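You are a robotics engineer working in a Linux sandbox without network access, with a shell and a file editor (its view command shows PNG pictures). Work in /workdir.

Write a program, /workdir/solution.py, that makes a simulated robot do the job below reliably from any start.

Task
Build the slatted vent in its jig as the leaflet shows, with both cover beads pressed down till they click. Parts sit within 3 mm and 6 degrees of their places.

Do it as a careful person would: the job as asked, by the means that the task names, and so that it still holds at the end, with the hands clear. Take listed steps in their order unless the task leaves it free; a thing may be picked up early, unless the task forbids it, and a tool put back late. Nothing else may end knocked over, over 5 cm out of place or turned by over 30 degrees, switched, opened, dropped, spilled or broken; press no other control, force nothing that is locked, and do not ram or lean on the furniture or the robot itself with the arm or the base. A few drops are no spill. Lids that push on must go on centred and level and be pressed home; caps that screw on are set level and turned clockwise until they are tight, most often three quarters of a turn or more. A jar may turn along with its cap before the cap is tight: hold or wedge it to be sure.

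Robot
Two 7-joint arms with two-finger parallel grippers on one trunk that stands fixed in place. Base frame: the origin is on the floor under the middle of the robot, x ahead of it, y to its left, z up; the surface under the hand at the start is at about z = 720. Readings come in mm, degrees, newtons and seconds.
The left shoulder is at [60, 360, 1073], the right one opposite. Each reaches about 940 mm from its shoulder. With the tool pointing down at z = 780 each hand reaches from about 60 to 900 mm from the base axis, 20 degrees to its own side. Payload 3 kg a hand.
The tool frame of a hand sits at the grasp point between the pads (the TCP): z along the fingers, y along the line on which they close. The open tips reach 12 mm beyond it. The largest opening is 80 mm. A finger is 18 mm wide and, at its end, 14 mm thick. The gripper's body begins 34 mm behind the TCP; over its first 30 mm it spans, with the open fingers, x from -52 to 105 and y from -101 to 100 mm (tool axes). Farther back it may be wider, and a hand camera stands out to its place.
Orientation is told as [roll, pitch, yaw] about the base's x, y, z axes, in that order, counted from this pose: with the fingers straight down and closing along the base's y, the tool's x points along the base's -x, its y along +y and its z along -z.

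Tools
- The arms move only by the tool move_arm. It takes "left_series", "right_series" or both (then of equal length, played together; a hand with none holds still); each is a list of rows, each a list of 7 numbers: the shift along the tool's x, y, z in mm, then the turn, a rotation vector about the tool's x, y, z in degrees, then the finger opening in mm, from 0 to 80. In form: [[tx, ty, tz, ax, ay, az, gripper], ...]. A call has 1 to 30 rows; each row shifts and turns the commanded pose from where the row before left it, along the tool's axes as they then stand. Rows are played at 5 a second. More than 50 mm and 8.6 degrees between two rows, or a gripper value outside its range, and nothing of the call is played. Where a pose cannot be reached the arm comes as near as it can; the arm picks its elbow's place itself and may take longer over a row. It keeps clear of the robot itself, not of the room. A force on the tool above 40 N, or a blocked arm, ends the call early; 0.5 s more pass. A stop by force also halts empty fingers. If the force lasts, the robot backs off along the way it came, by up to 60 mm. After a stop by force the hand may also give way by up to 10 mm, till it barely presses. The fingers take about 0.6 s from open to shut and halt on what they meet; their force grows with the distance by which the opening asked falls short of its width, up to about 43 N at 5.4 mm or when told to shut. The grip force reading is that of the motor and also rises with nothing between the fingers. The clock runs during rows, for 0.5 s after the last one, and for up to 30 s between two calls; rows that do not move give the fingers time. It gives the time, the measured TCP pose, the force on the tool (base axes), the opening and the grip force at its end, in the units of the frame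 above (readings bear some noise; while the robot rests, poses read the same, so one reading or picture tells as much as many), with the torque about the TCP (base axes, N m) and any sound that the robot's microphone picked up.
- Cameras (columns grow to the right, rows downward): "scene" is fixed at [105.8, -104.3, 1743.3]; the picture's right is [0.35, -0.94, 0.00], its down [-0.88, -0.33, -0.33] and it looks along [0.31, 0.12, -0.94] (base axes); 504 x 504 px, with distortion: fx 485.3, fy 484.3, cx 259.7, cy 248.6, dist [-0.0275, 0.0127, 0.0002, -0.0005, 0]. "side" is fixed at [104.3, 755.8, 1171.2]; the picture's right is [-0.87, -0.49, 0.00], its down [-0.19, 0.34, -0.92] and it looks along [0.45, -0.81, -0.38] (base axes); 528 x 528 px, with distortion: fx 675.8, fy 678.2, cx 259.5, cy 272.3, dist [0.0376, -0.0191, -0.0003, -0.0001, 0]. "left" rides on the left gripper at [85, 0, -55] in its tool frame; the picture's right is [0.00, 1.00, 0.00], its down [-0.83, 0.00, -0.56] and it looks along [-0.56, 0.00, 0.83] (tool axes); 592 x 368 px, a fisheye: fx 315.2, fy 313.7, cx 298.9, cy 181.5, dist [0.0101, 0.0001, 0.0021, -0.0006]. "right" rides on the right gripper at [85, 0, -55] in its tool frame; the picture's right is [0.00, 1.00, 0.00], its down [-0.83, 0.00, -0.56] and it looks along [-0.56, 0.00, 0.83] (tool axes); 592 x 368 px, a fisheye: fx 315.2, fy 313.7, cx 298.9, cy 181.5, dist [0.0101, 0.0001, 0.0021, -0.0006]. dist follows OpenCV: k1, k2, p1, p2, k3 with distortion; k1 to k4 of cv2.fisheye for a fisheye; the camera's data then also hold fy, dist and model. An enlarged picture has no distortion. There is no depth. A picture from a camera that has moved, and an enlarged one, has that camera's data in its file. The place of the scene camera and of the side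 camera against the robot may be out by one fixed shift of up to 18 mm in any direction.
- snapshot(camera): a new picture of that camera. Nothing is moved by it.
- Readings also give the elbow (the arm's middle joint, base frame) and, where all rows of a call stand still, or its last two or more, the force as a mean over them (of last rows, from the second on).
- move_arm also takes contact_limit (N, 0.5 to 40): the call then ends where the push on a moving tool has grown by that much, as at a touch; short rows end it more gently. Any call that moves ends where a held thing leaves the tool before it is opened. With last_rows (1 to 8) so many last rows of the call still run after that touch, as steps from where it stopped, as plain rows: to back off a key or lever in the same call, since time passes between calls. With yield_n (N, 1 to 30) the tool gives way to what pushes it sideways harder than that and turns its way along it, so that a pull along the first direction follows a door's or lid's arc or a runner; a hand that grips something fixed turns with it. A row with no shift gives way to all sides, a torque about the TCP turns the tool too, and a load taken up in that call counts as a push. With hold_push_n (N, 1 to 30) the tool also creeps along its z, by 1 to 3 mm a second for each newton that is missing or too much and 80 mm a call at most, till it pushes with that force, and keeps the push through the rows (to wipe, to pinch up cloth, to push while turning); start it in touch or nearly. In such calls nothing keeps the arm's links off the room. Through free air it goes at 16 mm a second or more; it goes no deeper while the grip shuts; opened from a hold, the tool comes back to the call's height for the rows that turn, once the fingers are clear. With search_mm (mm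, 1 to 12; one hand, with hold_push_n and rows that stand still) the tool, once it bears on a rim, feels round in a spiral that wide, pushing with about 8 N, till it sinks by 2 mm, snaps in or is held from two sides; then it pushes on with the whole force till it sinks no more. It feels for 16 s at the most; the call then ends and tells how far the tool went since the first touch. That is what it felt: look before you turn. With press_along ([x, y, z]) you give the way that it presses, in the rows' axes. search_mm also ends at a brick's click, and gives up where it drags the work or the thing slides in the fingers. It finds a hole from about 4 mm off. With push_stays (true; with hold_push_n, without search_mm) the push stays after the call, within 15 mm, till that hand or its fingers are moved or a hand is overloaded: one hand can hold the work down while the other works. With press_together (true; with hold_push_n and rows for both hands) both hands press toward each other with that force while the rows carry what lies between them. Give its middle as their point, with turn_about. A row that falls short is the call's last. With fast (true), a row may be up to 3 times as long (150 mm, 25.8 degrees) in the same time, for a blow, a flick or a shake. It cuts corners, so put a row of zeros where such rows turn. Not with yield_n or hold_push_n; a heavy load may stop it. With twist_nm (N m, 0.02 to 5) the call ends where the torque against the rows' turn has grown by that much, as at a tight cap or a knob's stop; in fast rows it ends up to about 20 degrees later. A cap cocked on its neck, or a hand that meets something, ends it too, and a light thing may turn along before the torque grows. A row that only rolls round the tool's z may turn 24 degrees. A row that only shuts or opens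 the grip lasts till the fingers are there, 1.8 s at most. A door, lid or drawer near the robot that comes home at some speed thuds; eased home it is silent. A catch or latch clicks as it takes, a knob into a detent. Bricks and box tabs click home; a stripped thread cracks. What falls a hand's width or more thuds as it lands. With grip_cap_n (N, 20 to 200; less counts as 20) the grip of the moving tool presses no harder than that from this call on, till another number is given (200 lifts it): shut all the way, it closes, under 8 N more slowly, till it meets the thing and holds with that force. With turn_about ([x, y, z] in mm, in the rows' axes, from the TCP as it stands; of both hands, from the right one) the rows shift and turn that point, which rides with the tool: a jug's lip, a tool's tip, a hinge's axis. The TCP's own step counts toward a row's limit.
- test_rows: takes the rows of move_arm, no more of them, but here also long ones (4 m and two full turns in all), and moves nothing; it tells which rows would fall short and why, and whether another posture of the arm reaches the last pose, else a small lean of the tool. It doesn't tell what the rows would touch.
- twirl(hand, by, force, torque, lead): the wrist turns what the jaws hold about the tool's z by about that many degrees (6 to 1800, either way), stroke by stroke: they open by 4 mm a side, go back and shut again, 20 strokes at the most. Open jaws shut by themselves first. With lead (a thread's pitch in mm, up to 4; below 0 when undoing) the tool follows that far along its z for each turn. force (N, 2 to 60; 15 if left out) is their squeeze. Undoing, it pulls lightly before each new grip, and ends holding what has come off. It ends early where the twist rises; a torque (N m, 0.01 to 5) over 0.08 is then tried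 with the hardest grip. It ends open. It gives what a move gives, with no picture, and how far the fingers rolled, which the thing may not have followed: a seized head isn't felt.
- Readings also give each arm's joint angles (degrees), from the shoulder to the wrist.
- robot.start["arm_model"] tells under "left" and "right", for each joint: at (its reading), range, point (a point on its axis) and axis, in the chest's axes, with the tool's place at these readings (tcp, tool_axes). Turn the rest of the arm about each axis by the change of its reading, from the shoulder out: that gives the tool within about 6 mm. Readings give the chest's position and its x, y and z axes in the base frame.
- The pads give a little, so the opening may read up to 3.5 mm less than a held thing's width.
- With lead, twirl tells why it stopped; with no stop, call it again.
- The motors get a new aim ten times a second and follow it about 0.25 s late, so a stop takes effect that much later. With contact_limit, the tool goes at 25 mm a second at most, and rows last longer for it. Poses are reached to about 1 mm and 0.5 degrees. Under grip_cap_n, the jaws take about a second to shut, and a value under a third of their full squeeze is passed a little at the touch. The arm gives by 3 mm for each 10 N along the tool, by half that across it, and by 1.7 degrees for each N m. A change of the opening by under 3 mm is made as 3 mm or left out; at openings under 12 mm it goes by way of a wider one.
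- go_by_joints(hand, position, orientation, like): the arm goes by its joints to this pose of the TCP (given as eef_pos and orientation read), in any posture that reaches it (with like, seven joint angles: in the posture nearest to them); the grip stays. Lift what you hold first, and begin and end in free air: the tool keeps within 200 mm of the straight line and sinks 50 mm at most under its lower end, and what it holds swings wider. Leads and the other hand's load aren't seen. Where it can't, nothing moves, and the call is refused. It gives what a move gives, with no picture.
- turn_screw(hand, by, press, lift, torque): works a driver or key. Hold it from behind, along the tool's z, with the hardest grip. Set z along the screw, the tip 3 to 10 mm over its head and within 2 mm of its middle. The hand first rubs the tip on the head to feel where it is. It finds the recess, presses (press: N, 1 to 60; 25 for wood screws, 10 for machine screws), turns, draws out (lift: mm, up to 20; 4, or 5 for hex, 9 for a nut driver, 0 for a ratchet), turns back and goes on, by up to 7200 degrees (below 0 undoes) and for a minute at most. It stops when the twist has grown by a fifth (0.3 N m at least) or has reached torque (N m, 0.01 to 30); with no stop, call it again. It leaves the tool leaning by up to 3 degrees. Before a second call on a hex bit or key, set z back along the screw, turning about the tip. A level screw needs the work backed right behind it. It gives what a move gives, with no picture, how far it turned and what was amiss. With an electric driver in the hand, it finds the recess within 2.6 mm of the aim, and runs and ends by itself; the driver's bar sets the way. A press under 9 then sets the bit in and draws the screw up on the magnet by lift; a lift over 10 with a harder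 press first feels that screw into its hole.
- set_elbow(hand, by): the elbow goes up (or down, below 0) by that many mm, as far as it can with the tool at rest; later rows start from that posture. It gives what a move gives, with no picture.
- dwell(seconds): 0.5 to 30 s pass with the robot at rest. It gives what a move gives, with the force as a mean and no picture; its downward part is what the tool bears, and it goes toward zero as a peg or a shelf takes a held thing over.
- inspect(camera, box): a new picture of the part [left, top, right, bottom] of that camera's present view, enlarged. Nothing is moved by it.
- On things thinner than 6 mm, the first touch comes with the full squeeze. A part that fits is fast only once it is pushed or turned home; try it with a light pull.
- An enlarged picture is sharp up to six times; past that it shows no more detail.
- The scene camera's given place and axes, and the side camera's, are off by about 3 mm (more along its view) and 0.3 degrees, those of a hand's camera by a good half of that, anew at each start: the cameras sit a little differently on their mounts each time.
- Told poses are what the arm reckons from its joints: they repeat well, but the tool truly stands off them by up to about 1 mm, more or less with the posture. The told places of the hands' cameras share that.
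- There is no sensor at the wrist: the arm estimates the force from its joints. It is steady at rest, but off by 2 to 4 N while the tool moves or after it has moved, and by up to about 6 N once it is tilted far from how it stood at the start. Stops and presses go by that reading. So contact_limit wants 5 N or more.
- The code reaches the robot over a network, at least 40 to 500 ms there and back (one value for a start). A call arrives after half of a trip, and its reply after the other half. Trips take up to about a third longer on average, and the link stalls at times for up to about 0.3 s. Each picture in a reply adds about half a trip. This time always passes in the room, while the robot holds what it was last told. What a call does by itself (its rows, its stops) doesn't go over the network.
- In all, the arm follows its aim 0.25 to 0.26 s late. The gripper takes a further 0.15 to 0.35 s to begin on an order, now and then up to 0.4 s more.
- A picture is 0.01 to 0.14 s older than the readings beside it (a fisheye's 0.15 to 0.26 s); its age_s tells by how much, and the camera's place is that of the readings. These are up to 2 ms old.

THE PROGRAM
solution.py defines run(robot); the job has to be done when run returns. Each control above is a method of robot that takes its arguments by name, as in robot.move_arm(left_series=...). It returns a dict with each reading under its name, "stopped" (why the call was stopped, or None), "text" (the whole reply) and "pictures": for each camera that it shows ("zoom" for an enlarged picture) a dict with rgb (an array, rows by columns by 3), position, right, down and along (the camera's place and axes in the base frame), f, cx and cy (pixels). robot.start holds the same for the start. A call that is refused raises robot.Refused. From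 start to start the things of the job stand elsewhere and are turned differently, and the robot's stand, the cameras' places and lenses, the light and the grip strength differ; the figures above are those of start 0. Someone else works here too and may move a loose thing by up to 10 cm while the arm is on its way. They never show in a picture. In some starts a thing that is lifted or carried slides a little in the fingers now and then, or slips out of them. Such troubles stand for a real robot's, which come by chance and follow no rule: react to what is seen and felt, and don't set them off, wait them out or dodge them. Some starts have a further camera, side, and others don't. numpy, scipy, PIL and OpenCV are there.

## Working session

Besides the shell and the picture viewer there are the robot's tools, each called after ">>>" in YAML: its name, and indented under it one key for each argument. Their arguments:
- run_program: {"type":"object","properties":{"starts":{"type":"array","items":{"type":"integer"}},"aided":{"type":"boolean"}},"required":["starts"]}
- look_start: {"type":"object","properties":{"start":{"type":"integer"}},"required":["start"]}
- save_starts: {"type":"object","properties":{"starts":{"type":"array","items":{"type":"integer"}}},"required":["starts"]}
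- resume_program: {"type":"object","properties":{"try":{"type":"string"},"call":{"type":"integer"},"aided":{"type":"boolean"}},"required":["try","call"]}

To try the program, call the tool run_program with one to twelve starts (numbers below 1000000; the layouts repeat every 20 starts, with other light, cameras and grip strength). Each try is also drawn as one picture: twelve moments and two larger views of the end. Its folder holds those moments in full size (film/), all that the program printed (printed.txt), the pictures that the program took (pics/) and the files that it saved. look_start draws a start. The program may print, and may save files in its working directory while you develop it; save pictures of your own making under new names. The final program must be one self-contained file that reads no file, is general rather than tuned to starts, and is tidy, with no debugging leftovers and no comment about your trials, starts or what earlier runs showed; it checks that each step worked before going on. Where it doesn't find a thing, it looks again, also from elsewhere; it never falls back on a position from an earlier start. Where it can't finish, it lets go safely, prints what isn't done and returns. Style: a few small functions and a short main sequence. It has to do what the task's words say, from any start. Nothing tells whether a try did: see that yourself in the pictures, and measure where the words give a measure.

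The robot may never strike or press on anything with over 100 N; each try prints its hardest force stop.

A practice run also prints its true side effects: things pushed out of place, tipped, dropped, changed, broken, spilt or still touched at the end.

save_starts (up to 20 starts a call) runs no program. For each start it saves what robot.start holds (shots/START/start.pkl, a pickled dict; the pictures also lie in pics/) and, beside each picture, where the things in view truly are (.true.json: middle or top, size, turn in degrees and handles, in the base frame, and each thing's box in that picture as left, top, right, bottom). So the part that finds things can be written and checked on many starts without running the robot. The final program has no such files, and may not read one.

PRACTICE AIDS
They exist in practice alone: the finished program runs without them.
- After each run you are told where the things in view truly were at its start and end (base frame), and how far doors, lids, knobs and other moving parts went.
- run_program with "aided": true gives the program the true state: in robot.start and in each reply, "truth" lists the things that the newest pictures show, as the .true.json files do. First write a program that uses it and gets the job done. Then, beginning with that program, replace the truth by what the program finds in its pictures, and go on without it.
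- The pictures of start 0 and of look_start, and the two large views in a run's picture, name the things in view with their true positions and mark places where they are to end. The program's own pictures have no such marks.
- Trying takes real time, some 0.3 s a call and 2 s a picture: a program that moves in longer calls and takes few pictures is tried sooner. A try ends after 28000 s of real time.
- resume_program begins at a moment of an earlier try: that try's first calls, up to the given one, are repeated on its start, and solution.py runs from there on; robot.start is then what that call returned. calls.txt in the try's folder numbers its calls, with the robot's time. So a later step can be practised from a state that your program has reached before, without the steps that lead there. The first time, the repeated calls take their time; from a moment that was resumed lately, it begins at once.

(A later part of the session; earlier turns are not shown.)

```bash
cd /workdir/dev/src; cat e_job.py
```

```text
# ---------------------------------------------------------------- the job

Step = namedtuple("Step", "part seat entry supply")    # all three places in the jig's frame


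def leaflet():
    """The steps in their order. A part is let go at entry; a slat slides home from there."""
    yield Step(STILE, FAR, FAR, (180, 40))
    for y in (-108, 108):
        yield Step(RAIL, pose((0, y, -0.5)), pose((0, y, -0.5)), (40, -260))
    for y in (*MOUTHS[2::-1], *MOUTHS[:2:-1]):
        seat = pose((0, y + 13.6, -16.4), (40, 0, 0)) @ pose((0, 0, 17.5))
        yield Step(SLAT, seat, pose((0, y + 0.5, 0), (30, 0, 0)) @ pose((0, 0, 26)), (50, 235))
    for stile in (FAR, NEAR):
        yield Step(BEAD, raised(stile, 9), raised(stile, 11), (40, -280))


def way_in(part):
    """The poses through which a part goes to its entry pose, counted from that."""
    length, _, height = part.size
    return [pose((x, y, (front + back) / 2 - height), (0, np.degrees((back - front) / length), 0)) @ pose((0, 0, height))
            for x, y, front, back in part.way]


class Bench:
    def __init__(self, robot):
        self.arms = left, right = Arm(robot, "left"), Arm(robot, "right")
        left.partner, right.partner = right, left
        self.jig, self.built, self.taken = None, [(NEAR, STILE)], None

    def blocks(self):
        return [block(self.jig @ seat, part.size) for seat, part in self.built]

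    def survey(self, spot, over, blocks=(), yaw=0):
        """A view from above of the bench round a spot."""
        aim = pose((*spot[:2], TABLE + BOARD + FRAME), (0, np.clip((480 - spot[0]) / 6, 0, 28), 0))
        arm = min(self.arms, key=lambda arm: arm.bearing(aim)[0])
        arm.approach(aim @ pose(rpy=(0, 0, yaw)) @ pose((-0.3 * over, 0, over)) @ DOWN, 80)
        if not arm.calibrated:
            arm.calibrate()
        return arm.look(blocks)

    def find_jig(self):
        for spot in ((480, 50), (380, 250), (380, -200), (680, 250), (680, -200), (700, 0), (300, 0)):
            view = self.survey(spot, 300)
            stiles = view.search(NEAR_STILE, np.array([*spot, TABLE + BOARD + FRAME]), 240, range(0, 360, 2))
            jig, quality = best_of(view.fit(JIG, T @ inv(NEAR), (3, 3, 5, 0.2, 0.2, 2)) for T in stiles)
            if quality > 0.5:
                jig, quality = self.survey(jig[:2, 3], 140).fit(JIG, jig, (3, 3, 3, 0.1, 0.1, 1))
            if quality > 0.6:
                self.jig = pose(jig[:3, 3], (0, 0, yaw_of(jig)))
                return
        raise Trouble("the jig is not to be seen")

    def is_built_in(self, T):
        return any((np.abs(apply(inv(self.jig @ seat), T[:3, 3])) < (part.size[0] / 2, 14, 40)).all()
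                   for seat, part in self.built)

    def doubt(self, T):
        """Behind the board stands the leaflet, whose drawings look like parts."""
        return 0.18 * (apply(inv(self.jig), T[:3, 3])[0] > 235)

    def spots(self, near):
        """A place, and then the rest of the bench from near to far."""
        grid = [apply(self.jig, (x, y, 0)) for x in (-50, 150) for y in range(-420, 421, 210)]
        return [near, *sorted(grid, key=lambda spot: norm(spot - near))]

    def standing(self, views, part, spot):
        """Poses at which a loose part seems to stand upright round a spot, the likeliest first."""
        fits, shown = [], []
        for rest in part.rests:
            level = self.jig[2, 3] - FRAME - BOARD + rest + part.size[2]
            yaws = range(0, 360 if part is STILE else 180, 2)
            fits += [fit(views, part.edges, T, (3, 3, 0.2, 0.1, 0.1, 2), part.size)
                     for T in views[0].search(part.edges, np.array([*spot[:2], level]), 200, yaws, 12)]
        for T, quality in sorted(fits, key=lambda fit: -fit[1] - 0.15 * (norm(fit[0][:2, 3] - spot[:2]) < 15)):
            if quality > 0.6 + self.doubt(T) and not self.is_built_in(T) and all(norm((T - S)[:2, 3]) > 12 for S in shown):
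                shown.append(T)
                if DEBUG is None: log('   SIGHT', part.name, _p(inv(self.jig) @ T).round(), 'q %.2f' % quality, len(views), _truth(T, part.size))  #LOG
        return shown

    def choose_grip(self, step, T):
        """The arm that takes a part at T to its seat most easily, the part's pose as it faces that arm, and the grip."""
        options = []
        for arm, turn in product(self.arms, (0,) if step.part is STILE else (0, 180)):
            backward = arm.side > 0 and abs(yaw_of(step.seat)) > 45
            grip = pose((0, 0, step.part.hold), (0, 0, 180 * backward)) @ DOWN
            facing = T @ pose(rpy=(0, 0, turn))
            strains = sorted([arm.strain(facing @ grip), arm.strain(self.jig @ step.seat @ grip)], reverse=True)
            options.append(((strains[0] + 0.1 * strains[1], abs(arm.bearing(facing @ grip)[1])), arm, facing, grip))
        return min(options, key=lambda option: option[0])[1:]

    def look_closely(self, arm, part, T, grip):
        """Hovers over a sighting; gives the part's pose if it is there."""
        arm.approach(raised(T @ grip, 70), max(part.size[1] + 7, 16))
        if not arm.calibrated:
            arm.calibrate()
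            arm.go(opening=max(part.size[1] + 7, 16), rest=4)
        view = arm.look(self.blocks())
        starts = [T, *view.search(part.edges, T[:3, 3], 16, yaw_of(T) + np.arange(-8, 9, 2), 3)]
        T, quality = best_of(view.fit(part.edges, start, (3, 3, 0.7, 0.05, 0.05, 2), part.size) for start in starts)
        return pose(T[:3, 3], (0, 0, yaw_of(T))) if quality > 0.6 else None

    def find(self, step):
        """Finds a loose part and brings a hand over it; gives the arm, the part's pose and the grip."""
        for spot in self.spots(self.last_seen):
            for sighting in self.standing([self.survey(spot, 250, self.blocks())], step.part, spot):
                arm, T, grip = self.choose_grip(step, sighting)
                T = self.look_closely(arm, step.part, T, grip)
                if T is not None:
                    self.last_seen = T[:3, 3]
                    return arm, T, grip
        raise Missing(f"no {step.part.name} is to be seen")

    def pick(self, arm, part, T, grip):
        """Lifts a standing part; gives the tool's pose on it."""
        arm.go(raised(T @ grip, 22 - part.hold))
        arm.settle(raised(T @ grip, 16 - part.hold), 0.8)
        if arm.go(T @ grip, step=8, contact_limit=10):
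            raise Trouble(f"the fingers do not get down beside the {part.name}")
        arm.go(opening=0, rest=3)
        self.taken = arm, arm.tool
        view = arm.look()
        T, quality = best_of(view.fit(part.edges, T @ pose((x, 0, z)), (1.5, 1.5, 1, 0.02, 0.08, 1), part.size)
                             for x, z in product((0, -2, 2, -4, 4), (0, -2, 2)))
        if quality < 0.4 or abs(arm.width - part.size[1]) > 4:
            raise Trouble(f"the {part.name} is not in the fingers")
        grip = inv(T) @ arm.tool
        arm.go(raised(arm.tool, 45), step=15)
        return grip

    def sight_grip(self, arm, view, part, grip, pitches=()):
        """Where the tool holds the part now: it may have slid in the fingers, or turned where it caught."""
        T = arm.tool @ inv(grip)
        same, quality = view.fit(part.edges, T, (0.3, 0.5, 0.3, 0.02, 0.1, 0.5), part.size, (0.5, 0.25))
        slid, slid_quality = best_of(view.fit(part.edges, raised(T, z), (0.3, 0.5, 1.5, 0.02, 0.1, 0.5), part.size)
                                     for z in (0, -3, -6))
        turned = [view.fit(part.edges, T @ pose((0, 0, z), (0, pitch, 0)), (0.1, 0.5, 2, 0.02, 2, 0.5), part.size)
                  for z, pitch in product((3, 0, -3), pitches)]
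        T, _ = best_of([(same, quality + 0.13), (slid, slid_quality + 0.08), *turned])
        return inv(T) @ arm.tool

    def sight_jig(self, view):
        """The jig as this view shows it, which takes the arm's own small errors into account."""
        jig, quality = view.fit(STILES, self.jig, (1.5, 1.5, 0.5, 0.05, 0.05, 0.1))
        return jig if len(self.built) > 1 and quality > 0.45 else self.jig

    def insert(self, arm, step, grip):
        """Sets the held part into its place, trying a little to each side where it catches."""
        part, way = step.part, way_in(step.part)
        aside = pose((-35 * np.sign(step.entry[0, 3]) if part is BEAD else 0, 0, 0))
        over = self.jig[2, 3] + 25 + part.size[2] + part.hold
        arm.travel(self.jig @ aside @ step.entry @ raised(way[0], 4) @ grip, over)
        view = arm.look(self.blocks())
        grip = self.sight_grip(arm, view, part, grip)
        view.blocks.append(block(arm.tool @ inv(grip), part.size))
        entry = self.sight_jig(view) @ step.entry
        for x, y in NUDGES:
            first, *between, last = (entry @ pose((x, y, 0)) @ T @ grip for T in way)
            arm.settle(first)
            if not (between and arm.go(*between, step=2.5, contact_limit=25)):
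                arm.go(last, step=2.5, contact_limit=8)
            grip = self.sight_grip(arm, arm.look(self.blocks()), part, grip, (-3, 3, -6, 6))
            ends = apply(inv(entry) @ arm.tool @ inv(grip), [(-part.size[0] / 2, 0, 0), (part.size[0] / 2, 0, 0)])
            if DEBUG is None: log('   ENDS', part.name, ends[:, 2], ends.mean(0)[:2], ends[:, 1])  #LOG
            if ends[:, 2].max() < 2.5:
                return self.let_go(arm)
            arm.go(entry @ way[0] @ grip, step=10)
        raise Trouble(f"the {part.name} does not go in")

    def let_go(self, arm):
        self.taken = None
        arm.let_go()

    def over(self, arm, seat, x, height):
        """The tool upright over a place along a seat."""
        yaw = yaw_of(self.jig) - 90 * arm.side * (abs(yaw_of(seat)) > 45)
        return pose(apply(self.jig @ seat, (x, 0, 0)) + (0, 0, height), (0, 0, yaw)) @ DOWN

    def press(self, arm, seat, force):
        """Pushes a bead onto its two pins with the shut fingertips."""
        for x in PINS:
            arm.travel(self.over(arm, seat, x, 30), self.jig[2, 3] + 42, opening=0)
            arm.go(self.over(arm, seat, x, -2), step=2, contact_limit=force)
            arm.go(self.over(arm, seat, x, 30))

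    def is_seated(self, arm, step):
        part, seat = step.part, step.seat
        arm.travel(self.over(arm, seat, 0, 55), 0, opening=60)
        view = arm.look([*self.blocks(), block(self.jig @ seat, part.size)])
        place = self.sight_jig(view) @ seat
        view.blocks.pop()
        T, quality = view.fit(part.edges, place, (1, 0.03 if part is SLAT else 1, 2, 0.02, 0.1, 0.5), part.size)
        off = inv(place) @ T
        if DEBUG is None: log('   SEATED', part.name, sys._getframe(1).f_code.co_name, '%.2f' % quality, _vec(off))  #LOG
        return quality > 0.52 and norm(off[:3, 3]) < 3.5 and norm(turn_of(off)) < 3

    def finish(self, arm, step, clicks):
        """Presses a bead home till it clicks, and checks that a part sits in its place."""
        for force in (28, 36, 36) if step.part is BEAD else ():
            self.press(arm, step.seat, force)
            if arm.clicks + arm.partner.clicks > clicks:
                break
        if not self.is_seated(arm, step):
            raise Trouble(f"the {step.part.name} does not sit in its place")
        if step.part is BEAD and arm.clicks + arm.partner.clicks == clicks:
            print("A cover bead lies flat, but it was not heard to click.")
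        self.built.append((step.seat, step.part))

    def put_down(self):
        """Sets what a hand holds on the place that is kept for it, and lets go."""
        if self.taken:
            arm, place = self.taken
            if arm.width > 3 and norm(arm.tool[:3, 3] - place[:3, 3]) > 3:
                arm.travel(raised(place, 30), self.jig[2, 3] + 75)
                arm.settle(raised(place, 20), 1)
                if not arm.go(raised(place, -10), step=3, contact_limit=8):
                    raise Trouble("nothing is felt to put the part down on")
            self.let_go(arm)

    def find_fallen(self, part, spot):
        """A part round a spot that neither stands ready to be picked nor sits in a seat."""
        views = [self.survey(spot, 200, self.blocks(), yaw) for yaw in (0, -50, 50)]
        blocks = self.blocks() + [block(T, part.size) for T in self.standing(views, part, spot)]
        found = lying_about(views, part, np.array([*spot[:2], TABLE + 45]), blocks)
        for T, sure in sorted(found, key=lambda fit: -fit[1]):
            rest = T[2, 3] - part.size[2] - (self.jig[2, 3] - FRAME - BOARD)
            ready = T[2, 2] > 0.997 and np.abs(np.subtract(part.rests, rest)).min() < 2.5
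            seated = any(norm(apply(inv(self.jig @ step.seat), T[:3, 3])) < 4 for step in leaflet() if step.part is part)
            if ready or seated:
                blocks.append(block(T, part.size))
            elif sure > (0.54 if part is SLAT else 0.42) + self.doubt(T) and depth_in(apply(T, (0, 0, -part.size[2] / 2)), blocks) < -1.5:
                if DEBUG is None: log('   FOUND', '%.2f' % sure)  #LOG
                return T

    def grips_on(self, face, size, by_end):
        """Ways to grip a box by its uppermost face: the arm, the tool's pose, and the same on the face once shut."""
        length, width, height = size
        pitch, roll = np.degrees(np.arcsin(face[2, :2]))
        skew, depth, options = np.clip(roll, -20, 20) - roll, min(height, 12) / 2, []
        sink = depth - 1 + abs(np.sin(np.radians(skew))) * width / 2
        for arm, share in product(self.arms, (0.36, -0.36, 0.18, -0.18, 0.01, -0.01)):
            spot = pose((share * length, 0, -depth))
            hand = pose(rpy=(0, pitch - np.clip(pitch, -12, 12), 0)) @ pose((0, 0, 12 - sink), (0, 0, 180 * (share > 0))) @ DOWN
            goal = face @ spot @ pose(rpy=(skew, 0, 0)) @ hand
            strain = max(arm.strain(goal), arm.strain(goal @ pose((0, 0, -150))))
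            if strain < 1.01:
                options.append((abs(share) * (-10 if by_end else 10) + strain, arm, goal, spot @ hand))
        return [option[1:] for option in sorted(options, key=lambda option: option[0])]

    def lift_fallen(self, face, size, by_end):
        """Lifts a part that lies anyhow; gives the arm and the tool's pose on its uppermost face."""
        blocked = []
        for arm, goal, grip in self.grips_on(face, size, by_end):
            if any(norm(goal[:3, 3] - spot) < 10 for spot in blocked):
                continue
            hover = goal @ pose((0, 0, -max(30, self.jig[2, 3] + 35 - goal[2, 3])))
            arm.approach(raised(hover, 15), size[1] + 11)
            arm.settle(hover, 1)
            arm.go(goal, step=4, contact_limit=10)
            short = inv(goal) @ arm.tool
            if short[2, 3] > -4 - 15 * abs(face[2, 1]):
                arm.go(opening=0, rest=3)
                self.taken = arm, arm.tool
                if abs(arm.width - size[1]) > 4:
                    raise Trouble("the fallen part is not in the fingers")
                arm.go(hover @ pose((0, 0, -15)), step=10)
                return arm, grip @ short
            blocked.append(goal[:3, 3])
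            arm.go(hover)
        raise Trouble("the fingers do not get down beside the fallen part")

    def hand_over(self, arm, grip, size):
        """Passes a box that is held by one of its sides to the other hand, which takes it by its top."""
        other, end = arm.partner, np.sign(grip[0, 3])
        T = pose((450, 0, TABLE + 190), (-45 * np.sign(grip[1, 2]), 0, 90 * arm.side * end))
        goal = T @ pose((grip[0, 3] - 104 * end, 0, 0), (0, 0, 180 * (end < 0))) @ DOWN
        arm.travel(T @ grip, TABLE + 190)
        arm.settle(T @ grip, 1)
        try:
            other.travel(goal @ pose((40, 0, -50)), 0, opening=size[1] + 30)
            other.settle(goal @ pose((0, 0, -25)), 1)
            other.go(goal, step=8, contact_limit=10)
            other.go(opening=0, rest=3)
            if abs(other.width - size[1]) > 4:
                raise Trouble("the other hand does not get the part")
        except Trouble:
            other.withdraw()
            raise
        self.keep_place(other, inv(T) @ other.tool, size[2])
        arm.withdraw()

    def keep_place(self, arm, grip, height):
        """Keeps the bare board behind the frame for what the hand holds."""
        places = [self.jig @ pose((160, 0, height - FRAME), (0, 0, yaw)) for yaw in (90, -90)]
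        self.taken = arm, min((T @ grip for T in places), key=arm.strain)
        self.last_seen = places[0][:3, 3]

    def stand_up(self, part, spot):
        """Stands a part that has fallen near a spot on the bare board; tells whether there was one."""
        T = self.find_fallen(part, spot)
        if T is None:
            return False
        up = max(range(4), key=lambda quarters: (T @ face_of(part.size, quarters)[0])[2, 2] + 0.25 * (quarters == 0))
        face, size = face_of(part.size, up)
        arm, grip = self.lift_fallen(T @ face, size, up > 0)
        if up > 0 and abs(grip[0, 3]) > 0.3 * size[0] and abs(grip[0, 2]) < 0.07:
            up = int(up == 2)
            next_face, size = face_of(part.size, up)
            self.hand_over(arm, inv(next_face) @ face @ grip, size)
        else:
            self.keep_place(arm, grip, size[2])
        self.put_down()
        if up > 0:
            raise Trouble(f"the {part.name} still lies on its side")
        return True

    def recover(self, step, spots):
        """Empties the hands and stands up what has fallen; gives an arm if the part is in its seat after all."""
        self.put_down()
        if not any(self.stand_up(step.part, spot) for spot in spots):
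            arm = min(self.arms, key=lambda arm: arm.strain(self.over(arm, step.seat, 0, 55)))
            arm.approach(self.over(arm, step.seat, 0, 55), 60)
            return arm if self.is_seated(arm, step) else None

    def do(self, step):
        self.last_seen, spots = apply(self.jig, (*step.supply, 0)), []
        clicks = sum(arm.clicks for arm in self.arms)
        for _ in range(8):
            try:
                arm = self.recover(step, spots) if spots else None
                if not arm:
                    arm, T, grip = self.find(step)
                    self.insert(arm, step, self.pick(arm, step.part, T, grip))
                return self.finish(arm, step, clicks)
            except Trouble as trouble:
                print(trouble)
                if isinstance(trouble, Missing) and len(spots) > 1:
                    break
                lowest = min((arm.tool[:3, 3] for arm in self.arms), key=lambda at: at[2])
                spots = self.spots(self.last_seen) if isinstance(trouble, Missing) else [lowest]
        raise Trouble(f"a {step.part.name} could not be fitted")


NUDGES = [(0, 0), (0, 0.8), (0, -0.8), (1.2, 0), (-1.2, 0), (2.4, 0), (-2.4, 0)]


def run(robot):
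    bench, steps = Bench(robot), list(leaflet())
    try:
        bench.find_jig()
        for step in steps:
            bench.do(step)
        print("The vent is built.")
    except (Trouble, robot.Refused) as trouble:
        print(f"{trouble}. Not fitted:", ", ".join(step.part.name for step in steps[len(bench.built) - 1:]))
    for wind_up in (bench.put_down, *(arm.park for arm in bench.arms)):
        with suppress(Trouble, robot.Refused):
            wind_up()
```

```bash
cd /workdir/dev/src; cat c_see.py c_tilted.py z_debug.py; cat ../resume.sh ../drop.sh ../sl.sh
```

```text
# ---------------------------------------------------------------- seeing

def sample(image, uv):
    return cv2.remap(image, uv.astype(np.float32), None, cv2.INTER_LINEAR, borderMode=cv2.BORDER_REPLICATE)


def sides_of(edges):
    """Sorts pieces of edge into a model's two long sides (0, 1) and its two ends (2, 3)."""
    run, middle = np.abs(edges[:, 1] - edges[:, 0]), edges.mean(1) - edges.mean((0, 1))
    return np.where(run[:, 0] > 5 * norm(run[:, 1:], axis=1), middle[:, 1] > 0, 2 + (middle[:, 0] > 0))


def ways_of(edges):
    run = edges[..., 1, :] - edges[..., 0, :]
    return np.rint(np.arctan2(run[..., 1], run[..., 0]) * 16 / np.pi).astype(int) % 16


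def edge_maps(tones, seen=1):
    """How much edge there is at each point of a picture, in each of 16 directions."""
    gy, gx = np.gradient(tones, axis=(0, 1))
    a, b = (gx * gx - gy * gy).sum(2), (2 * gx * gy).sum(2)
    power, near = np.hypot(a, b), np.ones((3, 3))
    scale = seen / (0.3 * (cv2.dilate(power, near) + 0.02 ** 2))
    return [cv2.dilate((np.maximum(-a * np.cos(turn) - b * np.sin(turn) - 0.7 * power, 0) * scale).astype(np.float32), near)
            for turn in np.arange(16) * np.pi / 8]


def fit(views, edges, T, slack, size=None, blurs=(2.0, 1.0, 0.5, 0.25)):
    """Draws a model from the pose T onto the pictures' edges; gives the pose and how well it fits.

    slack tells how far each of the six coordinates may be out. With size, the model hides itself.
    """
    slack, shift = np.array(slack, float), np.zeros(6)
    placed = lambda s: T @ pose(s[:3], s[3:])
    for blur in blurs:
        middles = apply(placed(shift), edges.mean(1))
        shown = [(view, view.sees(middles, [block(placed(shift), size)] if size else [])) for view in views]
        if min(seen.sum() for _, seen in shown) < 12:
            return T, 0.0
        drawn = lambda s: [view.project(apply(placed(s), edges[seen])) for view, seen in shown]
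        scale = np.hstack([view.f / norm(middles[seen] - view.eye[:3, 3], axis=1) for view, seen in shown])
        ends, spread = drawn(shift), np.maximum(blur * scale, 0.8)[:, None]
        found = [view.edges_near(run, min(np.ceil(3 * spread.max()) + 2, 60)) for view, run in zip(views, ends)]
        normal, where, strength = map(np.vstack, zip(*found))
        moved = lambda s: ((np.vstack(drawn(s)) - np.vstack(ends)).mean(1) * normal).sum(1)
        J = np.stack([moved(shift + 0.01 * axis) / 0.01 for axis in np.eye(6)], 1) / spread
        for _ in range(6):
            miss = (where - moved(shift)[:, None]) / spread
            match = strength * np.exp(-miss ** 2 / 2)
            share = match / (match.sum(1, keepdims=True) + 0.15)
            shift += np.linalg.solve(J.T * share.sum(1) @ J + np.diag(slack ** -2),
                                     J.T @ (share * miss).sum(1) - shift / slack ** 2)
    sides, support = np.hstack([sides_of(edges)[seen] for _, seen in shown]), match.max(1)
    if DEBUG is not None: DEBUG.update(ends=np.vstack(ends), sup=support, side=sides, view=np.hstack([[i] * seen.sum() for i, (_, seen) in enumerate(shown)]))  #DBG
    per_side = [(support[sides == side].sum() + 0.6) / ((sides == side).sum() + 1) for side in range(4)]
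    return placed(shift), np.prod(per_side) ** 0.25


def best_of(fits):
    return max(fits, key=lambda fit: fit[1])


class View:
    """A picture, the pose of its camera, and the boxes that hide things in it."""

    def __init__(self, picture, eye, blocks):
        self.tones = cv2.GaussianBlur(np.log(picture["rgb"].astype(np.float32) + 25), (0, 0), 0.8)
        self.f, self.centre = picture["f"], np.array([picture["cx"], picture["cy"]])
        self.eye, self.blocks = eye, blocks

    def project(self, points):
        local = apply(inv(self.eye), points)
        return local[..., :2] / np.maximum(local[..., 2:], 1.0) * self.f + self.centre

    def sees(self, points, blocks=()):
        uv = self.project(points)
        seen = ((uv > 4) & (uv < np.array(self.tones.shape[1::-1]) - 5)).all(-1)
        for T, corner, opposite in [*self.blocks, *blocks]:
            eye = apply(inv(T), self.eye[:3, 3])
            ray = apply(inv(T), points) - eye + 1e-9
            a, b = (corner - eye) / ray, (opposite - eye) / ray
            seen &= np.minimum(a, b).max(-1) > np.minimum(np.maximum(a, b).min(-1), 0.995)
        return seen

    def edges_near(self, ends, reach):
        """For each piece: its normal in the picture, and place and strength of the edges beside it."""
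        along = ends[:, 1] - ends[:, 0]
        normal = along[:, ::-1] * (1, -1) / (norm(along, axis=1, keepdims=True) + 1e-9)
        offsets = np.arange(-reach, reach + 0.1, 0.5)
        spots = ends[:, None, 0] + along[:, None] * np.linspace(0.1, 0.9, 7)[:, None]
        uv = spots[:, :, None] + normal[:, None, None] * offsets[:, None]
        profile = sample(self.tones, uv.reshape(-1, len(offsets), 2)).reshape(len(ends), 7, -1, 3).mean(1)
        slope = norm(profile[:, 3:] - profile[:, :-3], axis=2) / 1.5
        before, here, after = slope[:, :-2], slope[:, 1:-1], slope[:, 2:]
        peak = (here > before) & (here >= after)
        where = offsets[1:-4] + 0.75 + 0.25 * (before - after) / np.minimum(before - 2 * here + after, -1e-9)
        return normal, np.where(peak, where, 0), peak * here ** 2 / (here ** 2 + 0.02 ** 2)

    def fit(self, *model, **options):
        return fit([self], *model, **options)

    @cached_property
    def maps(self):
        return np.array([cv2.GaussianBlur(cv2.dilate(m, np.ones((2, 2))), (0, 0), 0.8) for m in edge_maps(self.tones)])

    def backing(self, edges, shifts=0):
        """How well the picture bears out each piece of edge, from 0 to 1."""
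        u, v = np.moveaxis(np.rint(self.project(edges.mean(-2) + shifts)).astype(int), -1, 0)
        _, rows, columns = self.maps.shape
        return self.maps[ways_of(self.project(edges)), v.clip(0, rows - 1), u.clip(0, columns - 1)]

    def segments(self):
        """The straight edges in the picture, as the rays to their two ends, each one unit of height long."""
        grey = cv2.normalize(self.tones.mean(2), None, 0, 255, cv2.NORM_MINMAX, cv2.CV_8U)
        ends = (cv2.createLineSegmentDetector().detect(grey)[0].reshape(-1, 2, 2) - self.centre) / self.f
        rays = np.dstack([ends, np.ones(ends.shape[:2])]) @ self.eye[:3, :3].T
        return rays / rays[..., 2:]

    def search(self, edges, middle, radius, yaws, count=8):
        """The likeliest level poses of a model's top outline within radius of a point, at its height."""
        top = edges[(edges[..., 2] == 0).all(1)]
        sides, margin, span = sides_of(top), int(norm(top, axis=2).max()) + 1, 2 * radius + 1
        steps = np.arange(-radius - margin, radius + margin + 1.0)
        plane = np.dstack([*np.meshgrid(steps, steps), np.zeros((len(steps),) * 2)]) + middle
        seen = cv2.resize(self.sees(plane[::4, ::4]).astype(np.float32), plane.shape[:2])
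        maps = edge_maps(cv2.GaussianBlur(sample(self.tones, self.project(plane)), (0, 0), 0.6), seen)
        best, best_yaw = np.zeros((2, radius + 1, radius + 1))
        for yaw in yaws:
            turned = apply(pose(rpy=(0, 0, yaw)), top)
            spots = np.rint(turned.mean(1)).astype(int) + margin
            sums = np.zeros((4, *best.shape), np.float32)
            for side, way, (x, y, _) in zip(sides, ways_of(turned), spots):
                sums[side] += maps[way][y:y + span:2, x:x + span:2]
            score = (sums / np.bincount(sides)[:, None, None] + [[[0]], [[0]], [[0.4]], [[0.4]]]).prod(0)
            best_yaw[score > best], best = yaw, np.maximum(best, score)
        found = []
        for _ in range(count):
            y, x = np.unravel_index(best.argmax(), best.shape)
            found.append(pose(middle + (2 * x - radius, 2 * y - radius, 0), (0, 0, best_yaw[y, x])))
            cv2.circle(best, (int(x), int(y)), 3, 0, -1)
        return found


# ---------------------------------------------------------------- finding a part that has fallen

def box_edges(size, longest):
    x, y, z = np.divide(size, (2, 2, 1))
    runs = [line((-x, b, c), (x, b, c), longest=3 * longest) for b in (-y, y) for c in (0, -z)]
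    return np.vstack(runs + [line((a, -y, 0), (a, y, 0), (a, y, -z), (a, -y, -z), (a, -y, 0), longest=longest) for a in (-x, x)])


def depth_in(points, blocks):
    """How deep the points reach into any of the boxes; below zero, how far they keep clear."""
    return max(np.minimum(apply(inv(T), points) - a, b - apply(inv(T), points)).min(-1).max() for T, a, b in blocks)


def lines_in(views, middle, radius):
    """Straight edges in space round a point: those of each picture, at the depths that the others bear out."""
    heights = np.array([(z - rise / 2, z + rise / 2) for z in range(TABLE, TABLE + 110, 2) for rise in range(-80, 81, 2)])
    for view in views:
        eye = view.eye[:3, 3]
        for rays in view.segments():
            a, b = eye + rays * (middle[2] - eye[2])
            if norm(b - a) < 35 or norm((a + b) / 2 - middle) > radius:
                continue
            ends = eye + rays * (heights[np.abs(np.diff(heights)[:, 0]) < 0.8 * norm(b - a), :, None] - eye[2])
            cuts = np.linspace(ends[:, 0], ends[:, 1], 8, axis=1)
            pieces = np.stack([cuts[:, :-1], cuts[:, 1:]], 2)
            score = np.mean([other.backing(pieces).mean(1) for other in views if other is not view], 0)
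            for _ in range(2):
                best = ends[score.argmax()]
                if score.max() > 0.55:
                    yield best
                score[norm(ends - best, axis=2).max(1) < 7] = 0


def box_along(views, a, b, size):
    """The likeliest pose of a box that has one of its long edges on the line from a to b, and its score."""
    edges, half = box_edges(size, 9), np.divide(size, 2)
    centred = edges.mean(1) + half * (0, 0, 1)
    faces = np.sign(centred) * np.isclose(np.abs(centred), half)
    sides = np.array([(1, 1, 0, 0), (1, 1, 0, 0), (0, 0, 1, 0), (0, 0, 0, 1.0)])[sides_of(edges)]
    along, play = (b - a) / norm(b - a), max(half[0] - norm(b - a) / 2, 0) + 2
    heading = pose(rpy=(0, -np.degrees(np.arcsin(along[2])), np.degrees(np.arctan2(along[1], along[0]))))
    turns = heading[:3, :3] @ Rotation.from_euler("zx", list(product((0, 180), range(0, 360, 6))), degrees=True).as_matrix()
    origins = (a + b) / 2 - turns[:, :, 1] * half[1]
    slides = np.arange(-play, play, 3)[:, None] * along
    placed = np.einsum("tij,pej->tpei", turns, edges) + origins[:, None, None]
    score = 1
    for view in views:
        eye = np.einsum("tji,tj->ti", turns, view.eye[:3, 3] - origins) + half * (0, 0, 1)
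        seen = (faces * eye[:, None] > half).any(-1)[:, None]
        score = score * ((view.backing(placed[:, None], slides[:, None]) * seen) @ sides / (seen @ sides).clip(1) + 0.1).prod(-1)
    turn, slide = np.unravel_index(score.argmax(), score.shape)
    T = pose(origins[turn] + slides[slide])
    T[:3, :3] = turns[turn]
    return T, score.max() ** (0.25 / len(views)) - 0.1


def face_of(size, quarters):
    """The pose on a part of the face so many quarter turns round from its top, and its size counted from there."""
    turned = (size[0], size[2], size[1]) if quarters % 2 else size
    return pose((0, 0, -size[2] / 2), (90 * quarters, 0, 0)) @ pose((0, 0, turned[2] / 2)), turned


def top_up(views, part, T):
    """Turns a box over if the part's marks ask for it, and shifts it if a shoulder was taken for an end."""
    poses = [(T @ pose((x, 0, 0)) @ face_of(part.size, quarters)[0], x) for x in (0, -10.5, 10.5) for quarters in (0, 2)]
    shown = lambda T: np.mean([view.backing(apply(T, part.marks)) for view in views]) if len(part.marks) else 0
    return best_of((T, shown(T) + 0.15 * T[2, 2] - 0.01 * abs(x)) for T, x in poses)[0]


def sureness(views, part, T):
    """How well the pictures show a part at a pose: its edges all round, and plain wood between them."""
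    length, _, height = part.size
    edges, core = box_edges(part.size, 3), np.array([line((-0.42 * length, 0), (0.42 * length, 0), z=-share * height)[:, 0]
                                                     for share in (0.25, 0.5, 0.75)])
    shares, patchiness = [], []
    for view in views:
        seen, backing = view.sees(apply(T, edges.mean(1)), [block(T, part.size)]), view.backing(apply(T, edges))
        sides = [seen & (sides_of(edges).clip(1) == side) for side in (1, 1, 2, 3)]
        shares += [(backing[side].sum() + 0.6) / (side.sum() + 1) + 0.1 for side in sides]
        tones = sample(view.tones, view.project(apply(T, core)))
        patchiness += list(norm(tones - np.median(tones, 1, keepdims=True), axis=2)[view.sees(apply(T, core))])
    if DEBUG is not None: DEBUG.update(patch=np.mean(patchiness or [1]))  #DBG
    return (np.prod(shares) ** (1 / len(shares)) - 0.1) * (part is STILE or np.mean(patchiness or [1]) < 0.17)


def lying_about(views, part, middle, blocks):
    """Poses at which parts of one kind may lie round a point, clear of the boxes, and how sure each is."""
    edges, (length, _, height) = box_edges(part.size, 3), part.size
    axis = line((-0.4 * length, 0), (0.4 * length, 0), z=-height / 2)
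    lines = [ends for ends in lines_in(views, middle, 160) if max(-depth_in(end, blocks) for end in ends) > 2.5]
    for T, score in sorted((box_along(views, *ends, part.size) for ends in lines), key=lambda box: -box[1])[:60]:
        T, _ = fit(views, edges, T, (3, 3, 3, 5, 3, 2), part.size, (2, 1, 0.5, 0.3))
        overlap = max(depth_in(apply(T, edges[np.abs(edges[..., 0]) < 0.42 * length]), blocks), TABLE - apply(T, edges)[..., 2].min())
        if overlap < 3.5 and depth_in(apply(T, axis), blocks) < -1.5:
            yield top_up(views, part, T), score * sureness(views, part, T)




# ======== DEBUG HARNESS
import pickle, sys, traceback, time
np.set_printoptions(precision=2, suppress=True, linewidth=220)
DEBUG = None
_LOG = open('log.txt', 'a'); _N = [0]; _S = dict(time=0, truth=None, view=None)
def log(*a): print('%5.1f' % _S['time'], *a, file=_LOG, flush=True)
def _vec(T): return np.r_[T[:3, 3], turn_of(T)]
def _p(T): return np.r_[T[:3, 3], Rotation.from_matrix(T[:3, :3]).as_euler('xyz', degrees=True)]
class _Robot:
    def __init__(s, r): s.r = r; s.start = r.start; s.Refused = r.Refused; s.n = 0
    def __getattr__(s, name):
        def call(**kw):
            try: r = getattr(s.r, name)(**kw); s.n += 1
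            except s.r.Refused as e: log('   REFUSED', name, str(e)[:150]); raise
            _S['time'] = r.get('time', _S['time'])
            if name == 'inspect': _S['truth'] = r.get('truth'); _S['pic'] = r['pictures']['zoom']
            if r.get('stopped') or r.get('heard'):
                h = 'left' if 'left_series' in kw else 'right'
                log('   call', s.n, 'stop:', str(r.get('stopped'))[:70], 'heard:', r.get('heard'), r.get(h + '_eef_pos'), r.get(h + '_ft_force'))
            _S['n'] = s.n
            if 'time' in r: _S['r'] = r
            for k in r:
                if 'out of reach' in k: log('   REACH', k[:10], r[k])
            return r
        return call
_look = Arm.look
def _dlook(self, blocks=()):
    before = self.tool; v = _look(self, blocks); _N[0] += 1
    who = sys._getframe(1).f_code.co_name; p = dict(_S['pic']); p['rgb'] = cv2.imencode('.png', p['rgb'][:, :, ::-1])[1]
    pickle.dump(dict(pics=[p], eye=v.eye, blocks=v.blocks, tool=self.tool, w=self.width, hand=self.hand, truth=_S['truth'], jig=_S['bench'].jig, built=[(T, q.name) for T, q in _S['bench'].built]), open(f'v{_N[0]:03d}_{who}.pkl', 'wb'))
    log(f'LOOK v{_N[0]:03d} call', _S['n'], who, self.hand[0], 'w', self.width, _p(self.tool @ DOWN).round(1), np.round(_S['r'][self.hand + '_joint angles']).astype(int))
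    _S['view'] = v; v.fits = []
    return v
Arm.look = _dlook
_fit = View.fit
def _dfit(self, edges, T, slack, size=None, *a, **k):
    R, q = _fit(self, edges, T, slack, size, *a, **k); f = sys._getframe(1)
    who = f.f_code.co_name
    if who.startswith('<') or who in ('calibrate', 'standing', 'sight_grip'): self.fits.append((R, q))
    else: log('   fit', who, '%.2f' % q, 'shift', _vec(inv(T) @ R), _truth(R, size))
    return R, q
View.fit = _dfit
_best = best_of
def best_of(fits):
    fits = list(fits); R, q = _best(fits); f = sys._getframe(1); part = f.f_locals.get('part'); T = f.f_locals.get('T')
    if f.f_code.co_name != 'top_up': log('   best', f.f_code.co_name, '%.2f' % q, _vec(inv(T) @ R) if T is not None else _p(R), _truth(R, part.size if part else None))
    return R, q
def _truth(R, size):
    if not size or not _S['truth']: return ''
    c = apply(R, (0, 0, -size[2] / 2 + 4 * (size[2] == 36))); ts = [t for t in _S['truth'] if 'tilt' in t]
    if not ts: return ''
    t = min(ts, key=lambda t: norm(np.array(t['centre']) - c))
    return '| %s est-true %s tilt %s' % (t['name'].split()[-1], np.round(c - t['centre'], 1), t['tilt'])
_go = Arm.go
def _dgo(self, *goals, **k):
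    r = _go(self, *goals, **k)
    if 'contact_limit' in k: log('   guarded', sys._getframe(1).f_code.co_name, 'left', _vec(inv(goals[-1]) @ self.tool), r)
    return r
Arm.go = _dgo
_stray = Bench.find_fallen
def _dstray(self, part, spot):
    n = _N[0]; T = _stray(self, part, spot); key = part.name.split()[-1]
    log('   STRAY', key, 'views', _N[0], 'spot', np.round(spot), '->', None if T is None else _p(T).round(), '' if T is None else _truth(T, part.size), 'TRUTH', [(t['centre'], t['yaw'], t['tilt']) for t in _S['truth'] or [] if key in t['name'] and t.get('tilt') not in (0, 39, 40, 41)])
    return T
Bench.find_fallen = _dstray
_print = print
def print(*a, **k):
    if 'file' not in k: log('PRINT', *a)
    _print(*a, **k)
_init = Bench.__init__
def _dinit(self, robot): _S['bench'] = self; _S['r'] = robot.start; _init(self, robot)
Bench.__init__ = _dinit
_run = run
def run(robot):
    t = time.time()
    try: _run(_Robot(robot))
    except Exception: log(traceback.format_exc()); raise
    _print('calls', _S['n'], 'pics', _N[0], 'sim %.0f' % _S['time'], 'real %.0f' % (time.time() - t))
#!/bin/bash
# resume.sh N M : steps[:N] are built, rescue step N, go on to M
/workdir/dev/build.sh debug
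cat >> /workdir/solution.py <<F

def _run(robot):
    for h in ("left", "right"): robot.start["pictures"][h] = robot.snapshot(camera=h)["pictures"][h]
    bench = Bench(robot); low = min(bench.arms, key=lambda arm: arm.tool[2, 3]); spot = low.tool[:3, 3].copy()
    low.let_go(); bench.jig = pose((480, 50, 773)); bench.survey((480, 50), 300); b = [t for t in _S["truth"] if "board" in t["name"]][0]["centre"]; bench.jig = pose((b[0] - 60, b[1], 773)); steps = list(leaflet())
    for step in steps[:$1]: bench.built.append((step.seat, step.part))
    try: bench.stand_up(steps[$1].part, spot)
    except Trouble as t: print(t); bench.put_down()
    for step in steps[$1:$2]: bench.do(step)
F
#!/bin/bash
/workdir/dev/build.sh debug; echo "SEED, COUNT = $1, $2" >> /workdir/solution.py; cat /workdir/dev/z_drop2.py >> /workdir/solution.py
#!/bin/bash
grep -h 'STRAY\|PRINT\|FOUND\|lift_fallen\|hand_over\|put_down\|REACH\|REFUSED\|force on' $1/log.txt | sed -e 's/\.0,/,/g; s/\.0\]/]/g; s/  */ /g; s/PRINT/#/; s/guarded //; s/, /,/g' | grep -v 'FOUND \[\]' | cut -c1-${2:-200}
```

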